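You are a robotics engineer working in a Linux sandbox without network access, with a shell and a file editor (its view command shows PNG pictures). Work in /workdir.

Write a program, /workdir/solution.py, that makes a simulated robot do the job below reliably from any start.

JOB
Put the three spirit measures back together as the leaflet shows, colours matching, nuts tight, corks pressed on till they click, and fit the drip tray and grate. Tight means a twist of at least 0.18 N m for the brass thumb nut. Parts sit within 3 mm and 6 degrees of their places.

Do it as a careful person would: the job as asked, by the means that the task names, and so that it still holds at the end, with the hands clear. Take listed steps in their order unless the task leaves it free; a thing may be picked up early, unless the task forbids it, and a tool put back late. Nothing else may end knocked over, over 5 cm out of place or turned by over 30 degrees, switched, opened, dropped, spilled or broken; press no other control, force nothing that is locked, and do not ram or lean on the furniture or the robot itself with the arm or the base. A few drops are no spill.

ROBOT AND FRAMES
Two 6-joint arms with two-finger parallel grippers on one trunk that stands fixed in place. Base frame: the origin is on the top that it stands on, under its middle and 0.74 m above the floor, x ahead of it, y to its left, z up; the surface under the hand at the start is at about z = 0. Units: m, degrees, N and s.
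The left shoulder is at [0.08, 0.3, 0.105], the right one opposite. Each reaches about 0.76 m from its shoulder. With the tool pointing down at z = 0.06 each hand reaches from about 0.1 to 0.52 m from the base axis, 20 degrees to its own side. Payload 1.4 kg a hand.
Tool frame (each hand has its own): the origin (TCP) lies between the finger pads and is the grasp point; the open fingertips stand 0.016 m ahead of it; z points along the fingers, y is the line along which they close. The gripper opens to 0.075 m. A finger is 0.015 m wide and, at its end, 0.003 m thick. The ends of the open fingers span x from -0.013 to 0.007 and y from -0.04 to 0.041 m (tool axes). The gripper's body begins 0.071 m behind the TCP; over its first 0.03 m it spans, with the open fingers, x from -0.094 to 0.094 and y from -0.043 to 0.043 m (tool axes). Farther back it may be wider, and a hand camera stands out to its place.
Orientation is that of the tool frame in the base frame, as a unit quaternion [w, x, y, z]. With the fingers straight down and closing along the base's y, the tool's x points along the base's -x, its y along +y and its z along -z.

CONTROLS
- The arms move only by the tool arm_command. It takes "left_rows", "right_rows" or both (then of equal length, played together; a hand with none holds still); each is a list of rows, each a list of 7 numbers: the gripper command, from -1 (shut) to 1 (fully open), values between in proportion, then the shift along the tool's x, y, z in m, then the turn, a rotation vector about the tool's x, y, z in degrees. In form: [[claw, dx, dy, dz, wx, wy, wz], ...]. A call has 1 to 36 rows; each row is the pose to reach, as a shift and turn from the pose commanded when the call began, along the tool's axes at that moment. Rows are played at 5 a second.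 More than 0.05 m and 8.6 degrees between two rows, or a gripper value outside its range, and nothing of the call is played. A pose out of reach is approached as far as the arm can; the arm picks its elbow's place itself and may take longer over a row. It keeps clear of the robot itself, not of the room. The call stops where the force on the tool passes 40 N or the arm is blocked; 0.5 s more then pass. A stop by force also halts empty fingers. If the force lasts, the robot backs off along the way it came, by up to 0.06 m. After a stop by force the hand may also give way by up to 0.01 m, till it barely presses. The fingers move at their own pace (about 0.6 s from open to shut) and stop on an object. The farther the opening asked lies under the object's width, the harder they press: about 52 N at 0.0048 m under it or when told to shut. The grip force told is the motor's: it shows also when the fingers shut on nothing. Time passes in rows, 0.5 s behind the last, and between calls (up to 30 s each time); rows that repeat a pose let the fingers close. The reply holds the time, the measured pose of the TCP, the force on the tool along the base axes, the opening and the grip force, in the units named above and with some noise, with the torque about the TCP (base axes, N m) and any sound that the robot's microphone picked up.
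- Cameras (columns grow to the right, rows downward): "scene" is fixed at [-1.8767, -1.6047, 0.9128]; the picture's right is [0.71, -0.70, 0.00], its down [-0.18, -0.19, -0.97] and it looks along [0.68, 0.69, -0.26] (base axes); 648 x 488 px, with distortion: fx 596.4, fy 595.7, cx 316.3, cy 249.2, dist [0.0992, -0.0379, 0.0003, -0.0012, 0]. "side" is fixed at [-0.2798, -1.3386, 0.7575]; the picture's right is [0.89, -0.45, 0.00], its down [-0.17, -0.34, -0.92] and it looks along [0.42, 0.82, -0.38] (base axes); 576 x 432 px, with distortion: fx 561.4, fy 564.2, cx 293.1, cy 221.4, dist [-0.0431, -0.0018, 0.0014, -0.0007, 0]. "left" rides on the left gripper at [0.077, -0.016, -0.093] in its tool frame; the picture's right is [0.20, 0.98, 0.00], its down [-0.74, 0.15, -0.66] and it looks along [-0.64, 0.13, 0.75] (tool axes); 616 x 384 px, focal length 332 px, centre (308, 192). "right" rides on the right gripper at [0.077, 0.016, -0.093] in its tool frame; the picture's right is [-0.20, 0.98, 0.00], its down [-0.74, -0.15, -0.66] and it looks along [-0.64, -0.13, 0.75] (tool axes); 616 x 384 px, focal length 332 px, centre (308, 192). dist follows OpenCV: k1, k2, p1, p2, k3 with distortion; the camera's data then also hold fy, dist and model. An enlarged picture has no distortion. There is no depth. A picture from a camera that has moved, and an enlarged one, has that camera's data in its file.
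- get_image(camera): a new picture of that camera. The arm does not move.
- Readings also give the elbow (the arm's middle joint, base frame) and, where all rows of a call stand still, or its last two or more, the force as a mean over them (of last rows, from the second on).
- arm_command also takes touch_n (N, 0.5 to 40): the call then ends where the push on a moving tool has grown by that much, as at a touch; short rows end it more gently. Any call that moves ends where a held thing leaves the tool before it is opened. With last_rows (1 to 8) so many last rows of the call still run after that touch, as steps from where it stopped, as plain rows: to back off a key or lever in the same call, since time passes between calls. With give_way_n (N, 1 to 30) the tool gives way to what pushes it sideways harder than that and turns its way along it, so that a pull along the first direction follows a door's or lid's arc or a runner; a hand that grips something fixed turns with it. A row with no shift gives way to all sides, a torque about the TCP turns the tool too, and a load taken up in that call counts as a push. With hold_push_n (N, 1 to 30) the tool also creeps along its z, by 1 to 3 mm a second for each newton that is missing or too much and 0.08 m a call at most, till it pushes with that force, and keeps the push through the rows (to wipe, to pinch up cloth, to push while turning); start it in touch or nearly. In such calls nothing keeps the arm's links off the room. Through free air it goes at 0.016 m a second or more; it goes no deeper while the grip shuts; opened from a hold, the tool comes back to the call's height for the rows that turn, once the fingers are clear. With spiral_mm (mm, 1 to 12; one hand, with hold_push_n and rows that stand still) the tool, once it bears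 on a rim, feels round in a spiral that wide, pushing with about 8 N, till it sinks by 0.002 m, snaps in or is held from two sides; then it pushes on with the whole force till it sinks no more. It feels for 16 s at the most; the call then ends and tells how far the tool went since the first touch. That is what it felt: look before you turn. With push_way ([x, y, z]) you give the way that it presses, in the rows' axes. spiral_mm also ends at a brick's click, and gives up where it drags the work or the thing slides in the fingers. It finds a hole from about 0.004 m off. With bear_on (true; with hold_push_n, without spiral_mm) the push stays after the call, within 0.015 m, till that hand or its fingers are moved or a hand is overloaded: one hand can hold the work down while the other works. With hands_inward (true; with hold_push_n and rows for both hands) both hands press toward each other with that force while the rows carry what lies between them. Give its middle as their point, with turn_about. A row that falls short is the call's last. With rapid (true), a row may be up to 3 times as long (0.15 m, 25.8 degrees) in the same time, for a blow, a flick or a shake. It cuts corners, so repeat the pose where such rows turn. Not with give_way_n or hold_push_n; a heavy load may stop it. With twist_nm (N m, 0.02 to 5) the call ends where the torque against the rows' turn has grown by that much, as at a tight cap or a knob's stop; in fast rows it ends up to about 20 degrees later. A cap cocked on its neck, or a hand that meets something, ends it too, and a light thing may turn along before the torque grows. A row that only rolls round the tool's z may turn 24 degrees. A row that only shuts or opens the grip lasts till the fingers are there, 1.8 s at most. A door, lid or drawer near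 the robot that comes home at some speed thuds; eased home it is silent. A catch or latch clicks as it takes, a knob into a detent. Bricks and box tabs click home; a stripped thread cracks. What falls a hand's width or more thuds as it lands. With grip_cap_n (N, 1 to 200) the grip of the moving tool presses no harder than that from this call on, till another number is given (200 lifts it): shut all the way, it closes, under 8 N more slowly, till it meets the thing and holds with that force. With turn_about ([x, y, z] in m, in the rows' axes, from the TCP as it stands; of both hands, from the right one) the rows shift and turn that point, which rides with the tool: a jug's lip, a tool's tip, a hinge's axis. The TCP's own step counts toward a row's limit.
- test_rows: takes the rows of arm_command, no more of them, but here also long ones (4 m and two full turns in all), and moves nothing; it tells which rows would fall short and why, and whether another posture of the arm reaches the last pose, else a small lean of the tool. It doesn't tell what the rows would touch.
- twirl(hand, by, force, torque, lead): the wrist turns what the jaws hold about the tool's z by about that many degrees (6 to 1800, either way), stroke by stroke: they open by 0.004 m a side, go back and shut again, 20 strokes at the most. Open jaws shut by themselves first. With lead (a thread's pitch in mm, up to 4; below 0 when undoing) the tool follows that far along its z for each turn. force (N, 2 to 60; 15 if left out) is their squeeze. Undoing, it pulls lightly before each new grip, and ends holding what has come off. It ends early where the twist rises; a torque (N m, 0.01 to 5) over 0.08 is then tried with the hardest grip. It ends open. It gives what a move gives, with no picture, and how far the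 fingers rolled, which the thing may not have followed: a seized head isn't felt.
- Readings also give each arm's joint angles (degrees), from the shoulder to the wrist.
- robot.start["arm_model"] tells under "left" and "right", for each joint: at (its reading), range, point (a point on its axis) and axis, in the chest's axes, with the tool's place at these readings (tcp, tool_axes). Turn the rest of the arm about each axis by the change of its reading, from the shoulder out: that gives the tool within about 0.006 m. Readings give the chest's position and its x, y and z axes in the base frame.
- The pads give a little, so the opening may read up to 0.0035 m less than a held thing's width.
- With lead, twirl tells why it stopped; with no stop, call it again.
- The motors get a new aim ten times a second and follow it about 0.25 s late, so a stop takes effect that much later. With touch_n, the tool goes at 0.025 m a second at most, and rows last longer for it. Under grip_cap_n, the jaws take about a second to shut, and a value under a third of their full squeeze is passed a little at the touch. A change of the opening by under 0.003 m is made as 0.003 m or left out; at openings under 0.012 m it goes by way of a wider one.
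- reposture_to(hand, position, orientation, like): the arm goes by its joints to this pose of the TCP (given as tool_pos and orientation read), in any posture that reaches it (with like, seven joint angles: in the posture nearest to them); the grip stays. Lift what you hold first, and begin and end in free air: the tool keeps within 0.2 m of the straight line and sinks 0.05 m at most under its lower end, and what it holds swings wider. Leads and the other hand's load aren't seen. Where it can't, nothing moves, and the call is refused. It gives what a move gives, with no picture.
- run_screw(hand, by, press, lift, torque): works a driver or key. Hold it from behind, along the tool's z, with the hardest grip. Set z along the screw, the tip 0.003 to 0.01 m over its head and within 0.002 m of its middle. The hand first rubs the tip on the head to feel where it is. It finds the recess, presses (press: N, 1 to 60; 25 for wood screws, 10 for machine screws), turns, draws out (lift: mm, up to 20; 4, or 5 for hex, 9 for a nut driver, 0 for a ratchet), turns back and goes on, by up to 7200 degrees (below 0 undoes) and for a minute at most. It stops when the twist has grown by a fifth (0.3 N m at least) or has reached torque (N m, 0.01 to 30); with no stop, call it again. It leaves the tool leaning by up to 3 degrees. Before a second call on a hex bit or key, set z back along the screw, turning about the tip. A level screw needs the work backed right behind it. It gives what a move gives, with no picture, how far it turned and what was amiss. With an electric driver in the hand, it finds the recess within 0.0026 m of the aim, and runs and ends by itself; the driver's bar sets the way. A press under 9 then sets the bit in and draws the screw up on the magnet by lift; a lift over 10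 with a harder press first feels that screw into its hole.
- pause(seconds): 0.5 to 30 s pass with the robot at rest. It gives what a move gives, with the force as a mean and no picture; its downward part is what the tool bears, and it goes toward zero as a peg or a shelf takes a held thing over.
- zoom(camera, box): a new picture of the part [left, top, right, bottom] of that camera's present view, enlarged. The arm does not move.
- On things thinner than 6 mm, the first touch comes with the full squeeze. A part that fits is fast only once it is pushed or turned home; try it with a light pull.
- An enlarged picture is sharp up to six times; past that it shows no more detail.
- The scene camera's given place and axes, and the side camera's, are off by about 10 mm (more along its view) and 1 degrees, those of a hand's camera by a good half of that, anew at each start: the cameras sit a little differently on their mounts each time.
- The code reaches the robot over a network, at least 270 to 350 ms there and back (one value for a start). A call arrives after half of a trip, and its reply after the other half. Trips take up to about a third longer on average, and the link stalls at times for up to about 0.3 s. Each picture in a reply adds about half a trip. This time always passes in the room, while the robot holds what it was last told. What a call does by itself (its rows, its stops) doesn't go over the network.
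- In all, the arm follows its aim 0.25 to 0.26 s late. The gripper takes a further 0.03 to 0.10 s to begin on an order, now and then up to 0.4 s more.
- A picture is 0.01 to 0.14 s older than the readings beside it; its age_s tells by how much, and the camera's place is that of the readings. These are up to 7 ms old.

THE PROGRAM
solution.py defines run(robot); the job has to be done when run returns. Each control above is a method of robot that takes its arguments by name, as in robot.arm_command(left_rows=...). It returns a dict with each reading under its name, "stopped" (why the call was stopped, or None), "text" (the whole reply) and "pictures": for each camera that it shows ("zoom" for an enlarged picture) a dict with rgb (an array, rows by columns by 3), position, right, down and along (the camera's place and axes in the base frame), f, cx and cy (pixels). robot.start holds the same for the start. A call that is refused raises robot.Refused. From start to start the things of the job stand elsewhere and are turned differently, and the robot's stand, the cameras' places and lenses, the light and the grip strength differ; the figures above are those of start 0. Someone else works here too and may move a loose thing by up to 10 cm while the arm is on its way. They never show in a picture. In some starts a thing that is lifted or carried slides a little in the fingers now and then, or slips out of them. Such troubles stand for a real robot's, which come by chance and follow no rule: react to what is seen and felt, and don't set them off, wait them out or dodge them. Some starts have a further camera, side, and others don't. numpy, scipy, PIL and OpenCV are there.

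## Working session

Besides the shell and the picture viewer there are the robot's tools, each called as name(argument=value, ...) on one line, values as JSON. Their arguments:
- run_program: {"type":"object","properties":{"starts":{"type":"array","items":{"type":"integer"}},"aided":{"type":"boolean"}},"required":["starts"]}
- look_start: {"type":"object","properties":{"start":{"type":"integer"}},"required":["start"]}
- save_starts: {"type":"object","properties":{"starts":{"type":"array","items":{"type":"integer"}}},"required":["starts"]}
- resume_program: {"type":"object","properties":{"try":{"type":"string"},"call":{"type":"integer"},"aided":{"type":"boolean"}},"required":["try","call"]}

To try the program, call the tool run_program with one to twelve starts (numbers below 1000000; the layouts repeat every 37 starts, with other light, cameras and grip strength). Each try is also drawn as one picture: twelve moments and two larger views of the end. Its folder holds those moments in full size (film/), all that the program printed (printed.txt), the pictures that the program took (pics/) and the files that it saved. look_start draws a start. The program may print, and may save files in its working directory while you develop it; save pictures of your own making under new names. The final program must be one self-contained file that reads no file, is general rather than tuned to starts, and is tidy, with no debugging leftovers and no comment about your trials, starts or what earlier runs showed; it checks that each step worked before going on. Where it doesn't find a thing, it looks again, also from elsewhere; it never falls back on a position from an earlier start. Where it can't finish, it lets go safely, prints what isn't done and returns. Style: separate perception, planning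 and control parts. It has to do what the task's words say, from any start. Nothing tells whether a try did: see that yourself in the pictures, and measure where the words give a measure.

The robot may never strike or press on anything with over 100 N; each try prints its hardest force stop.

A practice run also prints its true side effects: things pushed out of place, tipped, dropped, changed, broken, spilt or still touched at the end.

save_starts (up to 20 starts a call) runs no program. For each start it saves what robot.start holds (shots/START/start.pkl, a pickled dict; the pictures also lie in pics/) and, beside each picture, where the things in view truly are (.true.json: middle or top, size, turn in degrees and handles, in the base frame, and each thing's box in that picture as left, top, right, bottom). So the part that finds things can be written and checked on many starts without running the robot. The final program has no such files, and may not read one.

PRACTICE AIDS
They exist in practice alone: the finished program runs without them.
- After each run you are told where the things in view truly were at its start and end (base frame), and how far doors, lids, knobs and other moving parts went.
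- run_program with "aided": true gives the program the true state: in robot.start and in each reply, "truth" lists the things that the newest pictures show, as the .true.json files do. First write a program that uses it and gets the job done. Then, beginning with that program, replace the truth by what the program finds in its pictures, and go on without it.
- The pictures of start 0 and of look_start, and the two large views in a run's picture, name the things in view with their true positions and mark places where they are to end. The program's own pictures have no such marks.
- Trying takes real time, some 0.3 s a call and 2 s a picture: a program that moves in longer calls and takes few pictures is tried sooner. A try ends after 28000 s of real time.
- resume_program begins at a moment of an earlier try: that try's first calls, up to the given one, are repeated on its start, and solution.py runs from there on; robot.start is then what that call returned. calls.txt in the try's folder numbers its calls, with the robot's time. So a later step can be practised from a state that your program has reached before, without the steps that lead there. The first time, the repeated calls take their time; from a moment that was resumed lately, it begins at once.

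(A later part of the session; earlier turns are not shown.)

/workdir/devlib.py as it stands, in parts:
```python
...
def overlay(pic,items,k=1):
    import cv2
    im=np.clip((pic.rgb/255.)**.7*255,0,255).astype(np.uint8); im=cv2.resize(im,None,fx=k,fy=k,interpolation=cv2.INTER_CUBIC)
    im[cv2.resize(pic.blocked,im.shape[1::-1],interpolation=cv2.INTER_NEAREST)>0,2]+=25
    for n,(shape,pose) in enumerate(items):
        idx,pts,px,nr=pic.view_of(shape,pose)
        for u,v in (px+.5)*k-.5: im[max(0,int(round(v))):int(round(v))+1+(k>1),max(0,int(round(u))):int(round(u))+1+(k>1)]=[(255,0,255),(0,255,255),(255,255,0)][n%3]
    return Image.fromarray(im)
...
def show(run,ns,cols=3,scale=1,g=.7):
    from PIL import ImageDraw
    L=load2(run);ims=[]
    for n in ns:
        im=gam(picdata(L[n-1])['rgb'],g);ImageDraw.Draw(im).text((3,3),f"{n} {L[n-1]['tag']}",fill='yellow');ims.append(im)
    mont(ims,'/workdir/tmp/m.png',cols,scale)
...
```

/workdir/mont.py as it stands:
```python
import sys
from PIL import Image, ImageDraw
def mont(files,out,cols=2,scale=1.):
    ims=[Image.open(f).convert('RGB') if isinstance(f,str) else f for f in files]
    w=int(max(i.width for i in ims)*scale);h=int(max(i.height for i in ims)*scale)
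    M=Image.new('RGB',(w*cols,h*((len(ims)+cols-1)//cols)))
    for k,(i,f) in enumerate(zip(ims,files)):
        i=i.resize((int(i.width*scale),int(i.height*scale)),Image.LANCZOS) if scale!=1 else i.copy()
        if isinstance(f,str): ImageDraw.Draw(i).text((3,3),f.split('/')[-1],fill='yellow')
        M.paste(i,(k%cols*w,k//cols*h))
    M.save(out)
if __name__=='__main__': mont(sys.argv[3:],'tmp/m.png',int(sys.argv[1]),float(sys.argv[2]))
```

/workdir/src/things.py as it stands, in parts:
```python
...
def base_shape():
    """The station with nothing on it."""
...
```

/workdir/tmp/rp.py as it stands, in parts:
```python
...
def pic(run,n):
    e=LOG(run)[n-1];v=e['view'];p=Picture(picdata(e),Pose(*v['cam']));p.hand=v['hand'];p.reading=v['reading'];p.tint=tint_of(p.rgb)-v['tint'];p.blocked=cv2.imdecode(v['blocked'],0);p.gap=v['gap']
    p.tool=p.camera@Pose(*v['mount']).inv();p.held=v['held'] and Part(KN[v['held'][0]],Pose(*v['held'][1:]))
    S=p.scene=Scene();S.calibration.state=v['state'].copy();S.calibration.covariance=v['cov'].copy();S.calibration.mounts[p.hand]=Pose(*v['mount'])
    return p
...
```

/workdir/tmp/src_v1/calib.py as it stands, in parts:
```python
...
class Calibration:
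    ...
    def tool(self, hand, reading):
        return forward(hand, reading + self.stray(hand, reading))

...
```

```bash
cd /workdir; cat devlib.py tmp/rp.py tmp/q1.py; sed -n '/== state yellow head/,$p' runs/023_start38/notes.txt | cut -c1-170 | head -150
```

```text
import json,pickle,glob,sys,os
import numpy as np
from PIL import Image
from mont import mont
np.set_printoptions(precision=4,suppress=True,linewidth=170)
def loadpic(path):
    path=path[:-4] if path.endswith('.png') else path
    d=json.load(open(path+'.json')); d['rgb']=np.array(Image.open(path+'.png').convert('RGB')); return d
def ortho(M):
    U,_,V=np.linalg.svd(M); return U@V
def overlay(pic,items,k=1):
    import cv2
    im=np.clip((pic.rgb/255.)**.7*255,0,255).astype(np.uint8); im=cv2.resize(im,None,fx=k,fy=k,interpolation=cv2.INTER_CUBIC)
    im[cv2.resize(pic.blocked,im.shape[1::-1],interpolation=cv2.INTER_NEAREST)>0,2]+=25
    for n,(shape,pose) in enumerate(items):
        idx,pts,px,nr=pic.view_of(shape,pose)
        for u,v in (px+.5)*k-.5: im[max(0,int(round(v))):int(round(v))+1+(k>1),max(0,int(round(u))):int(round(u))+1+(k>1)]=[(255,0,255),(0,255,255),(255,255,0)][n%3]
    return Image.fromarray(im)
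def loadlog(run):
    L=pickle.load(open(run+'/log.pkl','rb'))
    for e in L:
        for k,p in e['pics'].items(): p['file']=f"{run}/c{e['n']:04d}.png"
    return L
def picdata(e):
    p=dict(list(e['pics'].values())[0]); p['rgb']=np.array(Image.open(p['file']).convert('RGB')); return p
def load2(run):
    "log written by src/log.py; entries get n (1-based) and their picture's file"
    D=pickle.load(open(run+'/log.pkl','rb'));F=sorted((f for f in glob.glob(run+'/pics/*.png') if not os.path.basename(f).startswith('000_')),key=lambda f:int(os.path.basename(f).split('_')[0]))
    last=D['start'];F=F[len(F)-sum(len(e.get('pics',{})) for e in D['log']):] if not D.get('partial') else F;base=D.get('base',0)
    for n,e in enumerate(D['log']):
        e['n']=n+1+base
        for k,p in e.get('pics',{}).items(): p['file']=F.pop(0)
        if 'left_tool_pos' in e.get('out',{}): last=e['out']
        e['last']=last
    return [None]*base+D['log']
def gam(a,g=.7): return Image.fromarray(((np.asarray(a)/255.)**g*255).astype(np.uint8))
def show(run,ns,cols=3,scale=1,g=.7):
    from PIL import ImageDraw
    L=load2(run);ims=[]
    for n in ns:
        im=gam(picdata(L[n-1])['rgb'],g);ImageDraw.Draw(im).text((3,3),f"{n} {L[n-1]['tag']}",fill='yellow');ims.append(im)
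    mont(ims,'/workdir/tmp/m.png',cols,scale)
def libs(names='head geom track things calib find scene coll plan arm look work'):
    ns={'note':lambda *a:None,'keep':lambda *a:None}
    for f in names.split(): exec(compile(open(f'/workdir/src/{f}.py').read(),f'/workdir/src/{f}.py','exec'),ns)
    return ns
"replay helpers: pic(run,n) -> Picture with camera; scene_at(run,n)"
from sc import *
import functools
@functools.lru_cache(None)
def LOG(run): return load2('/workdir/runs/'+run)
def pic(run,n):
    e=LOG(run)[n-1];v=e['view'];p=Picture(picdata(e),Pose(*v['cam']));p.hand=v['hand'];p.reading=v['reading'];p.tint=tint_of(p.rgb)-v['tint'];p.blocked=cv2.imdecode(v['blocked'],0);p.gap=v['gap']
    p.tool=p.camera@Pose(*v['mount']).inv();p.held=v['held'] and Part(KN[v['held'][0]],Pose(*v['held'][1:]))
    S=p.scene=Scene();S.calibration.state=v['state'].copy();S.calibration.covariance=v['cov'].copy();S.calibration.mounts[p.hand]=Pose(*v['mount'])
    return p
class U(pickle.Unpickler):
    def persistent_load(s,k):
        if k[0]=='kind': return KN[k[1]]
        if k[0]=='room': u=U(open(s.folder+'/room.pkl','rb'));return u.load()
        return globals()[k[1]] if k[0]=='class' else None
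def state(run,n):
    u=U(open(f'/workdir/runs/{run}/state_{n}.pkl','rb'));u.folder='/workdir/runs/'+run;return u.load()
from rp import *
import re
for run in ('023_start40','023_start41','023_start37','023_start46','023_start39','023_start42','023_start38','023_start44'):
    L=LOG(run);best=[]
    for e in L:
        o=e.get('out',{})
        if e['name']!='arm_command': continue
        h='left' if 'left_rows' in e['args'] else 'right'
        yaw,sh,_,el,pi,sw,ro=np.radians(o[h+'_joint angles']);k=side_of(h);q=np.array([k*yaw,sh,el-np.pi/2,pi,k*(np.pi/2-sw),k*ro])
        b=hand_balls(h,o[h+'_finger_gap']);c,r=arm_balls(h,q[None],b);own=own_clearance(h,q[None],c[:,:len(b)],b[:,3])[0]
        ob=Obstacles();d=(ob.distance(c)-r).min()
        if 'out of reach' in o['text']:
            if len([x for x in best if x[-1]])<2:
                places,axes=arm_frames(h,q);cc=c[0,:len(b)];rel=cc-ARM_BASE[h];col=np.linalg.norm(rel-UP*rel[:,2:].clip(None,0),axis=-1)-b[:,3]
                print(run,e['n'],h,np.degrees(q).round(),'own',round(own,3),'trunk',round(d,3),'col',col.min().round(3),b[col.argmin()],rel[col.argmin()],o[h+'_tool_pos'],o[h+'_finger_gap'])
            best.append((own,e['n'],True))
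        else: best.append((own,e['n'],False,np.degrees(q).round(),False))
    ok=sorted([x for x in best if not x[2]],key=lambda x:x[0]);print(run,'least own when fine',[(round(x[0],3),x[1],x[3]) for x in ok[:1]])
 618 == state yellow head yellow t=970 cpu=63
 622 inspect nut -> nut [ 0.385 -0.325  0.004] [0. 0. 1.] 0.65
 622 move nut right cost 0.76 lean 40.0 None
 625 take nut right [-1.8  2.8  3.3] 0.72
 633 gripped 0.0245 22.8 [-0.7  1.7 -0.8]
 635   held nut [-0.4  1.8  0.6] [ 0.067  0.046 -0.176] 0.78 154 gap 0.0245
 635 bring 0.3
 637   held nut [ 0.8  0.2 -1. ] [-0.035 -0.136  0.153] 0.75 152 gap 0.0245
 638   station right doubt [1.8 1.8 2.5] shift [ 0.143  0.988  0.566  0.183 -0.069  0.215] 0.67 690
 640   held nut [-0.175 -0.107  0.189] [-0.033  0.222  0.091] 0.7 151 gap 0.0245
 641   station right doubt [0.541 0.53  0.703] shift [-0.191  0.301  0.257  0.034 -0.032  0.169] 0.68 733
 645 enter 35.3 [-0.682  0.133  0.269]
 646   down 23.6 at 15.3 [-2.  -1.5] [1.5 2.5 0.8]
 647   down 8.0 at 8.1 [-0.1 -1.6] [0.3 0.1 3.6]
 651   station right doubt [1.6 1.6 2.1] shift [ 0.617 -0.258  0.554 -0.041 -0.147 -0.041] 0.69 458
 651 check nut red [1.1 8.1 0.2] [-0.9 -0.7  8.1] 0.65
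 652 strokes left 132.5 50.0
 655   station left doubt [2.2 2.1 3.3] shift [-0.5 -1.2  0.  -0.4  0.3  0.1] 0.64 559
 655   gap [7.8 0. ] 0.72 0.81
 658   station left doubt [2.  2.3 2.7] shift [ 0.6  1.6  2.   0.4 -0.3 -0.1] 0.63 222
 658   gap [7.6 0.2] 0.61 0.83
 662 turned 0 gap 7.4 twist 0.05 0.0257 [-1.3 -0.8  1.1]
 664   station left doubt [2.2 1.8 2.6] shift [-2.4 -1.1  0.8 -0.7  0.7 -0.1] 0.51 649
 664   gap [ 7.  -0.2] 0.76 0.82
 668 turned 1 gap 7.2 twist 0.1 0.0254 [-3.6  1.9  0.5]
 672 turned 2 gap 6.7 twist 0.05 0.0242 [-2.6  0.8  0.4]
 676 turned 3 gap 6.3 twist -0.03 0.0242 [-4.6  1.3 -0.5]
 679   station left doubt [1.9 2.1 2.6] shift [ 0.6  0.7  2.2  0.2 -0.3 -0.1] 0.63 257
 679   gap [5.9 0.2] 0.61 0.82
 681 turned 4 gap 5.6 twist 0.06 0.0242 [-5.8  1.1 -2.1]
 685 turned 5 gap 5.2 twist 0.07 0.0242 [-6.9  3.1  0.5]
 689 turned 6 gap 4.7 twist 0.0 0.0242 [-3.4  1.3  0.1]
 693 turned 7 gap 4.3 twist 0.04 0.0242 [-6.1  1.9 -0.1]
 696   station left doubt [1.8 2.  2.5] shift [ 0.4  0.4  1.3  0.1 -0.2 -0.1] 0.65 260
 696   gap [4.2 0.3] 0.7 0.83
 698 turned 8 gap 3.9 twist 0.05 0.0242 [-4.4  1.2  0.7]
 702 turned 9 gap 3.5 twist 0.04 0.0242 [-5.6  1.6  0. ]
 706 turned 10 gap 3.0 twist 0.06 0.0242 [-7.9  3.  -1.5]
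 710 turned 11 gap 2.5 twist 0.02 0.0242 [-6.   2.7  0. ]
 713   station left doubt [1.8 2.  2.5] shift [ 0.4  0.9  1.1  0.2 -0.2  0. ] 0.59 273
 713   gap [2.1 0.3] 0.68 0.83
 715 turned 12 gap 1.8 twist 0.06 0.0242 [-5.3  0.2  0.3]
 718   station left doubt [1.8 2.  2.7] shift [-0.301  0.382  0.197  0.326 -0.139 -0.134] 0.55 278
 718   gap [1.5 0.2] 0.66 0.78
 720 turned 13 gap 1.3 twist 0.11 0.0254 [-3.3  1.2 -0.1]
 723   station left doubt [1.8 2.  2.7] shift [-0.237  0.254  0.348  0.166 -0.113 -0.065] 0.56 277
 723   gap [1.2 0.2] 0.68 0.79
 725 turned 14 gap 1.0 twist -0.02 0.0239 [-3.2  2.  -0.4]
 728   station left doubt [1.8 2.  2.7] shift [-0.384  0.32   0.508  0.334 -0.153 -0.182] 0.54 280
 728   gap [0.973 0.23 ] 0.67 0.8
 730 turned 15 gap 0.7 twist 0.07 0.0239 [-3.7  2.1  0.1]
 733   station left doubt [1.8 2.  2.7] shift [-0.004  0.22   0.249  0.118 -0.108 -0.021] 0.58 281
 733   gap [0.609 0.246] 0.69 0.81
 735 turned 16 gap 0.4 twist 0.07 0.0239 [-4.2  2.   0.3]
 738   station left doubt [1.7 2.  2.7] shift [-0.61  -0.032  0.095  0.31  -0.11  -0.212] 0.55 284
 738   gap [0.26  0.159] 0.68 0.79
 740 turned 17 gap 0.1 twist 0.08 0.0239 [-4.1  1.3  0.3]
 743   station left doubt [1.7 2.  2.7] shift [-0.471  0.157  0.269  0.307 -0.122 -0.186] 0.57 277
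 743   gap [0.015 0.248] 0.7 0.8
 745   # stopped in row 5 (left hand): the torque grew by the amount asked; the commanded pose is now the measured one
 746   twist 5 0.21 0.0242
 747   twist 6 0.3 0.0242
 748   twist 7 0.3 0.0242
 749   twist 8 0.41 0.0242
 749 turned 18 gap -0.2 twist 0.41 0.0242 [ 1.5 -4.8  3. ]
 751   station left doubt [1.6 1.7 2.5] shift [ 1.5  1.2  0.2 -0.2 -0.1  0.4] 0.64 422
 751   gap [-0.111 -0.091] 0.73 0.77
 753 == state nut red t=1306 cpu=69
 758 inspect nut -> nut [ 0.387 -0.377  0.005] [0. 0. 1.] 0.66
 758 move nut right cost 0.57 lean 30.0 None
 761 take nut right [-1.5  1.3  1.9] 0.72
 771 gripped 0.0257 23.9 [-1.2  0.6  0.7]
 773   held nut [ 0.572  0.958 -0.001] [-0.046  0.073  0.027] 0.79 174 gap 0.0257
 773 bring 0.4
 775   held nut [-0.24  -0.072  0.257] [ 0.11  -0.044 -0.244] 0.71 172 gap 0.0257
 776   station right doubt [1.8 1.8 2. ] shift [ 0.424  0.83   0.583  0.211 -0.154  0.161] 0.66 1553
 778   held nut [-0.037 -0.019  0.067] [ 0.02  -0.102 -0.042] 0.72 172 gap 0.0257
 779   station right doubt [0.674 0.645 0.759] shift [ 1.3 -0.5 -0.2 -0.1 -0.1 -0.1] 0.64 1749
 783 enter 35.3 [-0.349 -0.493 -0.552]
 784   down 22.8 at 17.4 [ 1.4 -0.7] [1.8 1.2 1.8]
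 785   down 8.0 at 7.0 [1.1 1.5] [1.3 0.2 3.6]
 789   station right doubt [1.7 1.6 1.8] shift [ 0.597 -0.431  0.582 -0.049 -0.075  0.166] 0.59 1230
 789 check nut green [1.1 7.9 0.7] [-1.1 -0.4  7.9] 0.68
 789 strokes right 137.5 40.0
 791   station right doubt [1.6 1.6 2. ] shift [ 0.125  0.893 -0.124  0.21   0.059  0.2  ] 0.63 302
 791   gap [ 8.1 -0. ] 0.7 0.8
 794   station right doubt [2.  1.6 1.9] shift [-0.9  2.1  0.9  0.4  0.2 -0.1] 0.59 186
 794   gap [ 7.5 -0.4] 0.29 0.34
 794 TROUBLE the nut does not show on the green rod
 795   station right doubt [0.244 0.471 0.28 ] shift [ 0.054  0.376 -0.206  0.079  0.007 -0.067] 0.66 261
 795 check nut green [1.5 7.4 3.1] [-0.7 -1.5  7.4] 0.28
 798   station right doubt [2.  1.9 2. ] shift [-1.   1.6 -0.2 -0.   0.2  0.5] 0.71 1534
 798 check nut green [2.1 9.1 2.5] [-1.  -2.1  9.1] 0.75
 798 strokes right 137.5 40.0
 801   station right doubt [1.8 1.8 2.3] shift [ 1.1  0.1  0.7  0.1 -0.2  0.1] 0.59 326
 801   gap [ 8.  -0.1] 0.69 0.79
 804   station right doubt [1.9 1.6 1.9] shift [-1.4  1.1  0.7  0.2  0.1  0.2] 0.49 203
 804   gap [ 8.3 -0.5] 0.3 0.35
 804 TROUBLE the nut does not show on the green rod
 805   station right doubt [0.236 0.519 0.289] shift [-0.025  0.424 -0.176  0.072  0.013 -0.02 ] 0.52 271
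 805 check nut green [2.7 8.3 0.8] [ 0.8 -2.6  8.3] 0.27
 808   station right doubt [2.  1.8 2. ] shift [-0.6  2.2 -0.1  0.1  0.2  0.3] 0.69 1555
 808 check nut green [2.2 9.2 2.1] [-1.1 -2.2  9.2] 0.75
 808 strokes right 137.5 40.0
 811   station right doubt [1.8 1.8 2.3] shift [ 1.2 -0.4  0.8  0.1 -0.2 -0. ] 0.6 334
 811   gap [ 8.  -0.1] 0.69 0.8
 814   station right doubt [1.9 1.6 1.9] shift [-1.   1.8  0.6  0.3  0.3 -0.1] 0.63 184
 814   gap [ 7.4 -0.5] 0.3 0.37
 814 TROUBLE the nut does not show on the green rod
 815   station right doubt [0.244 0.462 0.28 ] shift [ 0.005  0.385 -0.233  0.077  0.003 -0.059] 0.64 262
 815 check nut green [1.2 7.5 1.9] [-0.7 -1.2  7.5] 0.32
 818   station right doubt [2.  1.8 2. ] shift [-0.8  1.1 -0.2 -0.   0.1  0.4] 0.7 1494
 818 check nut green [2.1 9.1 2.3] [-1.1 -2.   9.1] 0.74
 818 strokes right 137.5 40.0
 821   station right doubt [1.8 1.8 2.3] shift [ 1.2 -0.2  0.7  0.1 -0.2  0.1] 0.59 331
 821   gap [ 8.  -0.1] 0.7 0.79
 824   station right doubt [1.9 1.6 1.9] shift [-1.3  0.4  0.8  0.2  0.1 -0.1] 0.48 179
 824   gap [ 7.4 -0.6] 0.27 0.37
 824 TROUBLE the nut does not show on the green rod
 825   station right doubt [0.253 0.553 0.302] shift [ 0.202  0.893 -0.319  0.123  0.072 -0.009] 0.55 258
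 825 check nut green [ 0.7 -4.3  3. ] [-0.1  1.  -4.3] 0.19
 828   station right doubt [2.  1.9 2. ] shift [-1.   1.7 -0.1  0.   0.2  0.4] 0.7 1557
 828 check nut green [2.4 9.3 2.4] [-1.2 -2.4  9.3] 0.76
 828 strokes right 137.5 40.0
 831   station right doubt [1.8 1.8 2.3] shift [ 1.1 -0.1  0.8  0.2 -0.2 -0. ] 0.61 334
 831   gap [ 8.1 -0.1] 0.7 0.78
 834   station right doubt [1.9 1.6 1.9] shift [-0.6  1.7  0.4  0.3  0.2 -0.1] 0.61 213
 834   gap [ 7.4 -0.4] 0.38 0.33
 838 turned 0 gap 7.4 twist 0.02 0.0257 [-2.4 -3.9 -0.9]
 840   station right doubt [1.7 1.8 1.9] shift [ 2.5 -2.9  1.6 -0.4 -0.6 -0.3] 0.6 417
 840   gap [7.3 0. ] 0.71 0.79
 845 turned 1 gap 7.3 twist 0.02 0.0245 [-1.5 -3.5 -2.9]
 851 turned 2 gap 6.8 twist 0.02 0.0242 [-1.2 -3.2 -0.2]
 857 turned 3 gap 6.4 twist 0.04 0.0242 [-2.5 -3.9  0.1]
 860   station right doubt [1.9 1.6 1.9] shift [-0.7  1.6  0.4  0.2  0.2 -0.2] 0.58 197
 860   gap [ 5.8 -0.4] 0.29 0.3
 860 TROUBLE the nut does not show on the green rod
 861   station right doubt [0.232 0.446 0.256] shift [-0.004  0.278 -0.188  0.061 -0.005 -0.038] 0.56 267
 861 check nut green [1.5 5.7 1.9] [-0.5 -1.5  5.7] 0.28
 864   station right doubt [2.  1.8 2. ] shift [-0.629  0.825 -0.27  -0.052  0.176  0.289] 0.69 1516
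 864 check nut green [2.2 7.3 2.2] [-1.  -2.2  7.3] 0.73
 864 strokes right 137.5 40.0
 867   station right doubt [1.8 1.8 2.3] shift [ 1.1  0.1  0.8  0.2 -0.2  0. ] 0.63 327
 867   gap [ 6.3 -0.1] 0.7 0.8
 870   station right doubt [1.9 1.5 1.8] shift [-1.1  0.7  0.2  0.1  0.2  0. ] 0.44 186
 870   gap [ 6.5 -0.2] 0.22 0.35
 870 TROUBLE the nut does not show on the green rod
 871   station right doubt [1.9 1.5 1.8] shift [-0.9  1.4  0.   0.3  0.3 -0.2] 0.63 247
 871 check nut green [1.  5.4 3.4] [-0.9 -0.9  5.4] 0.27
 874   station right doubt [2.  1.8 2. ] shift [-0.6  1.3  0.  -0.   0.1  0.4] 0.71 1515
```

```bash
cd /workdir/tmp; cat > q2.py <<'E'
from rp import *
show('/workdir/runs/023_start38',[791,794,840,658],2,1)
E
python3 q2.py; cat sc.py
```

```text
import sys;sys.path.insert(0,'/workdir');sys.path.insert(0,'/workdir/tmp')
from devlib import *
globals().update(libs())
KN={k.name:k for k in NEEDED}
def scenes():
    for run,d in pickle.load(open('/workdir/tmp/scenes.pkl','rb')).items():
        S=Scene();S.calibration.state[:3]=d['station'];S.loose=[Part(KN[n],Pose(p,R),t) for n,p,R,t in d['loose'] if t>.23]
        R=S.room=Room.__new__(Room);R.field=d['field'];R.height=d['height'];R.ground=Ground.__new__(Ground);R.ground.__dict__.update(d['ground']);R.ground.frame=Pose(*d['frame'])
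        W=Fitter.__new__(Fitter);W.scene=S
        yield run[-7:],S,W
```

View /workdir/tmp/m.png

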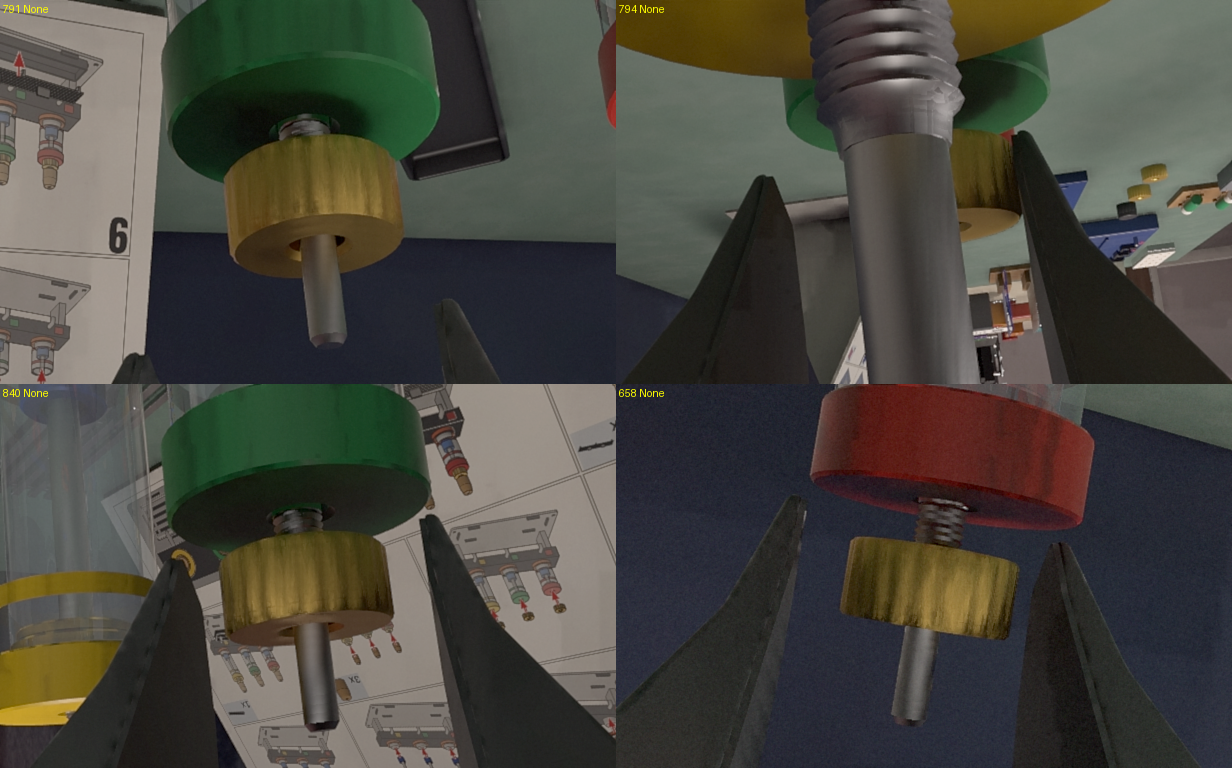

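```bash
cd /workdir; for s in 39 37 46; do echo "--- $s"; sed -n '/== state cork yellow/,$p' runs/023_start$s/notes.txt | cut -c1-150 | grep -v '^ *[0-9]*   station' | head -75; done
```

```text
--- 39
1234 == state cork yellow t=2150 cpu=90
1239 inspect tray -> tray [0.608 0.062 0.006] [0. 0. 1.] 0.76
1239 move tray left cost 1.41 lean 30.0 None
1242 take tray left [ 1.  -4.1  0.6] 0.57
1250 gripped 0.0023 50.8 [-3.3  2.3 -1.9]
1252   held tray [-1.1 -0.   0. ] [ 0.052  0.876 -0.241] 0.57 114 gap 0.0023
1252 bring 1.5
1254   held tray [-0.217  0.079  0.315] [0.081 0.114 0.019] 0.57 113 gap 0.0023
1258   held tray [ 2.5  0.5 -1.6] [ 0.2 -1.2  0.5] 0.49 115 gap 0.0023
1264 enter 4.1 [-0.8  1.8 -1.6]
1265   down 0.0 at 3.5 [-1.2  1.8] [-1.7  0.8  5.2]
1266   stirred 3.8 [0.  2.3] [0.5 0.  3.7]
1267   held tray [-10.5  -0.5   4.4] [ 0.158 -0.171  0.118] 0.47 86 gap 0.0023
1267 seated [10.5  5.8  0.1]
1269   held tray [ 7.6  0.7 -3. ] [-0.019 -0.08   0.321] 0.57 111 gap 0.0023
1275 enter 4.1 [-1.6 -0.2 -1.3]
1276   down 0.0 at 1.8 [-1.4 -0.4] [-0.4 -0.3  4.1]
1277   stirred 1.9 [-2.1 -0.1] [ 1.2 -2.4  2.5]
1278   held tray [ 3.2  1.4 -0.3] [ 0.044 -0.307  0.011] 0.48 118 gap 0.0023
1278 seated [2.9 3.1 1.2]
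1280   held tray [-2.1  0.1  1.2] [ 0.254 -0.502  0.566] 0.5 114 gap 0.0023
1286 enter 4.1 [-0.932  0.375 -0.648]
1287   down 0.0 at 4.3 [-0.802  0.046] [-0.4  0.3  5.2]
1288   stirred 0.5 [-0.491  0.843] [ 0.8 -1.3  2. ]
1289   held tray [-0.09  -0.05   0.283] [-0.161 -0.71  -0.025] 0.57 115 gap 0.0023
1289 seated [3.4 3.7 1. ]
1291   held tray [-2.1  0.   1.4] [-1.1  1.2 -1.4] 0.62 114 gap 0.0023
1296 enter 4.1 [ 0.204  0.158 -0.144]
1297   down 0.0 at 3.9 [0.148 0.853] [-1.1  0.5  5.9]
1298   stirred 4.6 [ 3.9 -1.6] [ 2.6 -3.2  1.7]
1298 TROUBLE the tray does not go down into its place
1302 check tray front [7.1 2.5 0.2] [4.8 2.2 2.4] 0.53
1305 check tray front [ 6.6 -3.2  1.8] [ 4.6  2.8 -1.4] 0.77
1307 retake tray left 1.73 40.0
1310 take tray left [ 1.3 -6.8  1.6] 0.62
1319 gripped 0.0021 50.5 [ 0.7 -1.8  1.5]
1321   held tray [0.488 1.01  0.843] [-0.773  0.088  0.262] 0.59 167 gap 0.0019
1323   held tray [0.064 0.126 0.475] [-0.18  -0.073  0.261] 0.57 169 gap 0.0019
1329 enter 4.1 [-2.   0.7 -1.8]
1330   down 0.0 at 2.7 [ 0.621 -0.09 ] [-0.8 -0.3  2.4]
1331   stirred 1.8 [ 1.4 -1.9] [-0.4 -1.3  2.2]
1332   held tray [-0.405 -0.161 -0.116] [-0.173 -0.38   0.003] 0.65 165 gap 0.0019
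1332 seated [2.7 4.  1. ]
1334   held tray [0.264 0.081 0.747] [-0.34  -0.105  0.629] 0.7 168 gap 0.0019
1340 enter 4.1 [0.129 0.541 0.019]
1341   down 0.0 at 2.3 [-0.11   0.135] [-0.7  0.9  2.4]
1342   stirred 1.8 [-0.  -1.1] [-0.6  0.1  1.8]
1343   held tray [-0.548 -0.068 -0.178] [ 0.349 -0.088 -0.284] 0.63 167 gap 0.0019
1343 seated [2.  4.  1.2]
1345   held tray [ 0.096 -0.063  0.517] [-0.256 -0.047  0.351] 0.63 168 gap 0.0019
1351 enter 4.1 [-0.37   0.129  0.055]
1352   down 0.0 at 2.2 [ 0.442 -0.994] [-1.1 -0.1  2.6]
1353   stirred 1.4 [ 0.9 -1.5] [-0.6 -1.   1.5]
1354   held tray [-0.593  0.134 -0.378] [ 0.352 -0.043 -0.637] 0.65 165 gap 0.0019
1354 seated [2.8 4.1 1.2]
1356   held tray [-0.084  0.002  0.185] [ 0.136 -0.041  0.124] 0.66 164 gap 0.0019
1362 enter 4.1 [ 0.  -1.2  2.3]
1363   down 0.0 at 1.6 [ 0.457 -0.577] [-1.4  0.7  1.2]
1364   stirred 1.6 [ 0.5 -1.4] [-0.9  0.6  0.9]
1365   held tray [-0.347 -0.069 -0.09 ] [ 0.026 -0.098 -0.295] 0.68 164 gap 0.0019
1365 seated [1.9 3.8 0.7]
1365 TROUBLE the tray does not go down into its place
1369 check tray front [ 2.2 -4.   5. ] [ 1.7 -0.4 -0.7] 0.62
1369 == state tray front t=2359 cpu=97
1374 inspect grate -> grate [ 0.441 -0.481  0.011] [0. 0. 1.] 0.82
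1374 move grate right cost 0.86 lean 40.0 None
1377 take grate right [2.9 2.7 0.9] 0.74
1388 gripped 0.0211 51.4 [ 0.609 -0.537  0.026]
1390   held grate [ 0.238 -0.119 -0.613] [0.797 0.454 0.287] 0.74 435 gap 0.0211
1390 bring 0.2
1392   held grate [-0.228 -0.063  0.803] [ 0.424 -0.176  0.172] 0.81 435 gap 0.0211
1396   held grate [-0.1   -0.047  0.142] [0.018 0.047 0.097] 0.78 435 gap 0.0211
1402 enter 14.3 [-0.1 -0.8 -1.3]
1403   down 1.1 at 4.1 [ 0.854 -0.624] [-1.6  1.   8.8]
1404   down 0.0 at 4.0 [ 0.652 -0.125] [-2.2  0.9  8.9]
--- 37
1176 == state cork yellow t=2140 cpu=95
1181 inspect tray -> tray [0.563 0.117 0.001] [0. 0. 1.] 0.74
1181 move tray left cost 1.45 lean 40.0 None
1184 take tray left [ 4.9 -3.4 -0.3] 0.85
1194 gripped 0.0022 52.3 [ 3.  -1.   2.3]
1196   held tray [-2.5 -0.1 -0.4] [ 0.032 -0.136  0.323] 0.91 127 gap 0.0022
1196 bring 0.7
1198   held tray [ 0.8  0.  -1.7] [0.002 0.471 0.167] 0.69 126 gap 0.0022
1202   held tray [-0.021  0.626  0.911] [ 0.3  1.2 -0. ] 0.68 126 gap 0.0022
1208 enter 4.1 [-0.142 -0.641  0.965]
1209   down 0.0 at 2.6 [ 0.38  -0.265] [-0.2 -1.5  5.1]
1210   stirred 4.0 [ 2.9 -1.6] [-0.1 -2.9  4.4]
1211   held tray [-0.4    0.216  0.885] [ 0.079  0.118 -0.131] 0.76 126 gap 0.0022
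1211 seated [6.  6.2 1.5]
1213   held tray [ 0.023  0.184 -0.083] [ 0.109 -0.119 -0.045] 0.76 126 gap 0.0022
1219 enter 4.1 [-0.5  0.5 -1.3]
1220   down 0.0 at 1.9 [0.706 0.694] [-0.5 -0.8  5.3]
1221   stirred 3.9 [ 2.6 -1. ] [ 0.6 -2.   3.9]
1222   held tray [-0.281  0.011  0.431] [-0.124  0.201  0.077] 0.76 127 gap 0.0022
1222 seated [4.5 5.  1.2]
1224   held tray [ 0.229  0.09  -0.224] [ 0.08  -0.091 -0.134] 0.74 127 gap 0.0022
1227 enter 4.1 [-0.01   0.133  0.664]
1228   down 0.0 at 1.8 [0.982 0.627] [-0.5  0.8  5.9]
1229   stirred 3.7 [ 2.2 -0.9] [0.3 2.  1. ]
1230   held tray [-0.274 -0.031  0.206] [-0.116  0.2    0.177] 0.75 128 gap 0.0022
1230 seated [4.6 4.9 1.1]
1232   held tray [ 0.305  0.007 -0.449] [ 0.121 -0.039 -0.032] 0.75 126 gap 0.0022
1236 enter 4.1 [ 0.085 -0.011 -0.717]
1237   down 0.0 at 2.3 [ 0.412 -0.347] [-0.2 -0.1  5.2]
1238   stirred 4.0 [ 2.5 -0.6] [ 1.  -1.8  2. ]
1239   held tray [-0.182 -0.034  0.399] [-0.06   0.151  0.039] 0.76 127 gap 0.0022
1239 seated [3.5 5.2 1.3]
1239 TROUBLE the tray does not go down into its place
1243 check tray front [2.6 2.8 2.2] [ 2.1 -1.   2.3] 0.78
1243 == state tray front t=2247 cpu=99
1248 inspect grate -> grate [ 0.466 -0.463  0.009] [0. 0. 1.] 0.81
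1248 move grate right cost 0.86 lean 40.0 None
1251 take grate right [ 0.2 -1.6  0.8] 0.77
1258 gripped 0.0211 51.3 [-0.498 -0.424 -0.358]
1260   held grate [ 0.762  0.281 -0.685] [ 0.075  0.664 -0.575] 0.71 448 gap 0.0211
1260 bring 0.2
1262   held grate [ 1.8 -0.2 -2.4] [ 0.171  0.458 -0.135] 0.77 444 gap 0.0211
1266   held grate [ 0.014 -0.082  0.063] [0.011 0.163 0.004] 0.74 444 gap 0.0211
1272 enter 14.3 [-0.4 -0.8 -1.4]
1273   down 1.2 at 5.0 [ 1.8 -4.5] [-3.4  2.   7.8]
1274   stirred 4.8 [ 1.9 -5.7] [-3.2 -1.8  3.4]
1275   down 0.0 at 4.8 [ 1.9 -5.2] [-2.4 -1.3  5.9]
1276   stirred 4.4 [ 2.3 -5.5] [-2.  -1.4  6. ]
1278   held grate [ 0.3 -0.2 -2.9] [0.508 0.828 0.02 ] 0.63 432 gap 0.0214
1284 enter 14.3 [1.1 0.5 0.6]
1285   down 2.9 at 3.6 [-2.  -4.3] [-1.3 -1.5  6.4]
1286   down 0.0 at 2.2 [-0.6 -4.4] [-3.2 -1.2  7.9]
1287   stirred 2.5 [ 1.3 -3.4] [-2.5 -1.2  3.1]
1288   held grate [-0.7 -0.9  1.2] [0.5 1.3 0.4] 0.73 428 gap 0.0211
1288 seated [5.8 4.3 0.9]
1290   held grate [ 0.514 -0.811 -0.793] [0.329 0.395 0.247] 0.7 423 gap 0.0211
1295 enter 14.3 [-0.043  0.348 -0.635]
1296   down 1.7 at 0.9 [-1.2 -2. ] [-1.8  0.5  5.4]
1297   down 0.0 at 1.2 [-0.2 -2.7] [-2.7 -1.5  4.9]
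1298   stirred 1.1 [ 0.7 -2.1] [-0.9 -0.8  2.4]
1299   held grate [-0.59   0.382  0.388] [-0.1  1.1  0.2] 0.73 425 gap 0.0211
1299 seated [4.5 1.9 0.3]
1303 check grate front [3.4 2.1 1. ] [ 0.9 -3.   1.5] 0.72
1306 check grate front [2.  1.9 0.7] [-0.1 -2.1  0.7] 0.89
1306 == state grate front t=2358 cpu=104
--- 46
1190 == state cork yellow t=2213 cpu=91
1195 inspect tray -> tray [0.478 0.508 0.   ] [0. 0. 1.] 0.5
1195 move tray left cost 1.42 lean 30.0 None
1198 take tray left [-1.  -2.9  0.4] 0.63
1208 gripped 0.0022 53.8 [ 0.717 -0.31  -0.923]
1210   held tray [-1.1 -0.3  1.6] [ 0.1  1.4 -0.2] 0.74 104 gap 0.0022
1210 bring 0.8
1212   held tray [-1.4 -0.   0.8] [ 0.01   0.118 -0.15 ] 0.75 103 gap 0.0022
1216   held tray [-0.792 -0.06   0.258] [ 0.354 -0.161 -0.115] 0.75 105 gap 0.0022
1222 enter 4.1 [0.064 0.222 0.05 ]
1223   down 0.0 at 1.3 [-1.6  3. ] [-0.1  0.9  4.7]
1224   stirred 0.9 [-1.   1.7] [ 0.5 -0.6  1.5]
1225   held tray [-0.322  0.103 -0.029] [ 0.1  1.5 -0.1] 0.74 121 gap 0.0022
1225 seated [2.3 6.1 1.7]
1227   held tray [ 0.07  -0.098 -0.016] [ 0.007 -0.018  0.133] 0.74 121 gap 0.0022
1229 enter 4.1 [-0.172 -0.027 -0.526]
1230   down 0.0 at 3.8 [0.5 1.1] [0.  0.  6.1]
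1231   stirred 3.1 [ 1.5 -1.2] [-0.6 -1.   1.7]
1232   held tray [-0.05  -0.003 -0.098] [-0.643  0.772  0.209] 0.74 120 gap 0.0022
1232 seated [2.5 5.8 1.6]
1234   held tray [-0.036  0.03   0.252] [ 0.243 -0.028 -0.204] 0.75 120 gap 0.0022
1240 enter 4.1 [-0.423  0.829 -0.784]
1241   down 0.0 at 0.9 [-0.5  2.1] [-0.5  0.4  6.5]
1242   stirred 0.9 [-1.1  0.4] [ 1.5 -0.5  1.4]
1243   held tray [-0.094  0.303  0.467] [-0.1  1.7 -0.1] 0.72 124 gap 0.0023
1243 seated [2.5 5.9 1.8]
1245   held tray [-0.262 -0.113  0.075] [0.231 0.1   0.018] 0.77 123 gap 0.0023
1251 enter 4.1 [-0.166  0.594 -0.847]
1252   down 0.0 at 2.1 [-1.1  2. ] [-1.3  0.8  6.1]
1253   stirred 1.0 [-0.8  1. ] [1.6 0.4 1.1]
1254   held tray [ 0.107  0.129 -0.006] [-0.3  2.2  0.4] 0.74 128 gap 0.0023
1254 seated [2.9 7.6 2.3]
1254 TROUBLE the tray does not go down into its place
1258 check tray front [ 1. -2.  1.] [-0.228  0.96  -0.264] 0.61
1258 == state tray front t=2324 cpu=95
1263 inspect grate -> grate [ 0.428 -0.242  0.01 ] [0. 0. 1.] 0.76
1263 move grate right cost 0.92 lean 40.0 None
1266 take grate right [2.7 0.8 0.6] 0.71
1276 gripped 0.0212 53.9 [ 2.8 -0.1  1.7]
1278   held grate [-1.3  0.3 -1.5] [-0.002  0.436 -0.104] 0.71 410 gap 0.0211
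1278 bring 0.3
1280   held grate [-0.343  0.121  0.927] [-0.176 -0.096 -0.134] 0.75 416 gap 0.0211
1284   held grate [-0.516  0.131  0.883] [-0.356  0.154 -0.038] 0.74 417 gap 0.0211
1290 enter 14.3 [-0.1 -0.7 -3. ]
1291   down 0.0 at 3.8 [-2.3 -1.4] [-0.3  2.7  6.7]
1292   stirred 2.1 [-2.6  1.6] [-2.  -7.9  1. ]
1293   held grate [-0.139 -0.056 -0.072] [-0.4  1.8 -0.2] 0.76 413 gap 0.0211
1293 seated [4.4 4.9 1.4]
1295   held grate [-0.022 -0.11   0.279] [-0.278 -0.223 -0.093] 0.78 413 gap 0.0211
1300 enter 14.3 [-0.519  0.396  0.096]
1301   down 2.4 at 0.9 [-3.1 -5.6] [-0.3  3.3  6.4]
1302   down 0.0 at 0.9 [-3.  -5.4] [-0.9 -3.7  3.5]
1303   stirred -1.0 [-4.  -2.4] [-0.1 -2.3  2. ]
1304   held grate [-2.3  0.7  1.3] [-0.063  0.428 -0.229] 0.78 405 gap 0.0211
1304 seated [4.  0.9 0.2]
1308 check grate front [ 0.6 -1.8  0.6] [ 0.6 -0.2 -1.4] 0.78
1308 == state grate front t=2406 cpu=99
```

```bash
cd /workdir/tmp; cat > q2.py <<'E'
from rp import *
ims=[]
for run,ns in (('023_start39',[1258,1289,1323,1369]),('023_start37',[1202,1211,1243,1266]),('023_start46',[1216,1254,1258,1284])):
    for n in ns:
        p=pic(run,n);S=p.scene
        it=[(base_shape(),S.station)]
        if p.held: it.append((p.held.kind.shape,p.tool@p.held.pose))
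        ims.append(overlay(p,it))
mont(ims,'/workdir/tmp/m.png',3,1)
E
python3 q2.py
```

```text
(no output)
```

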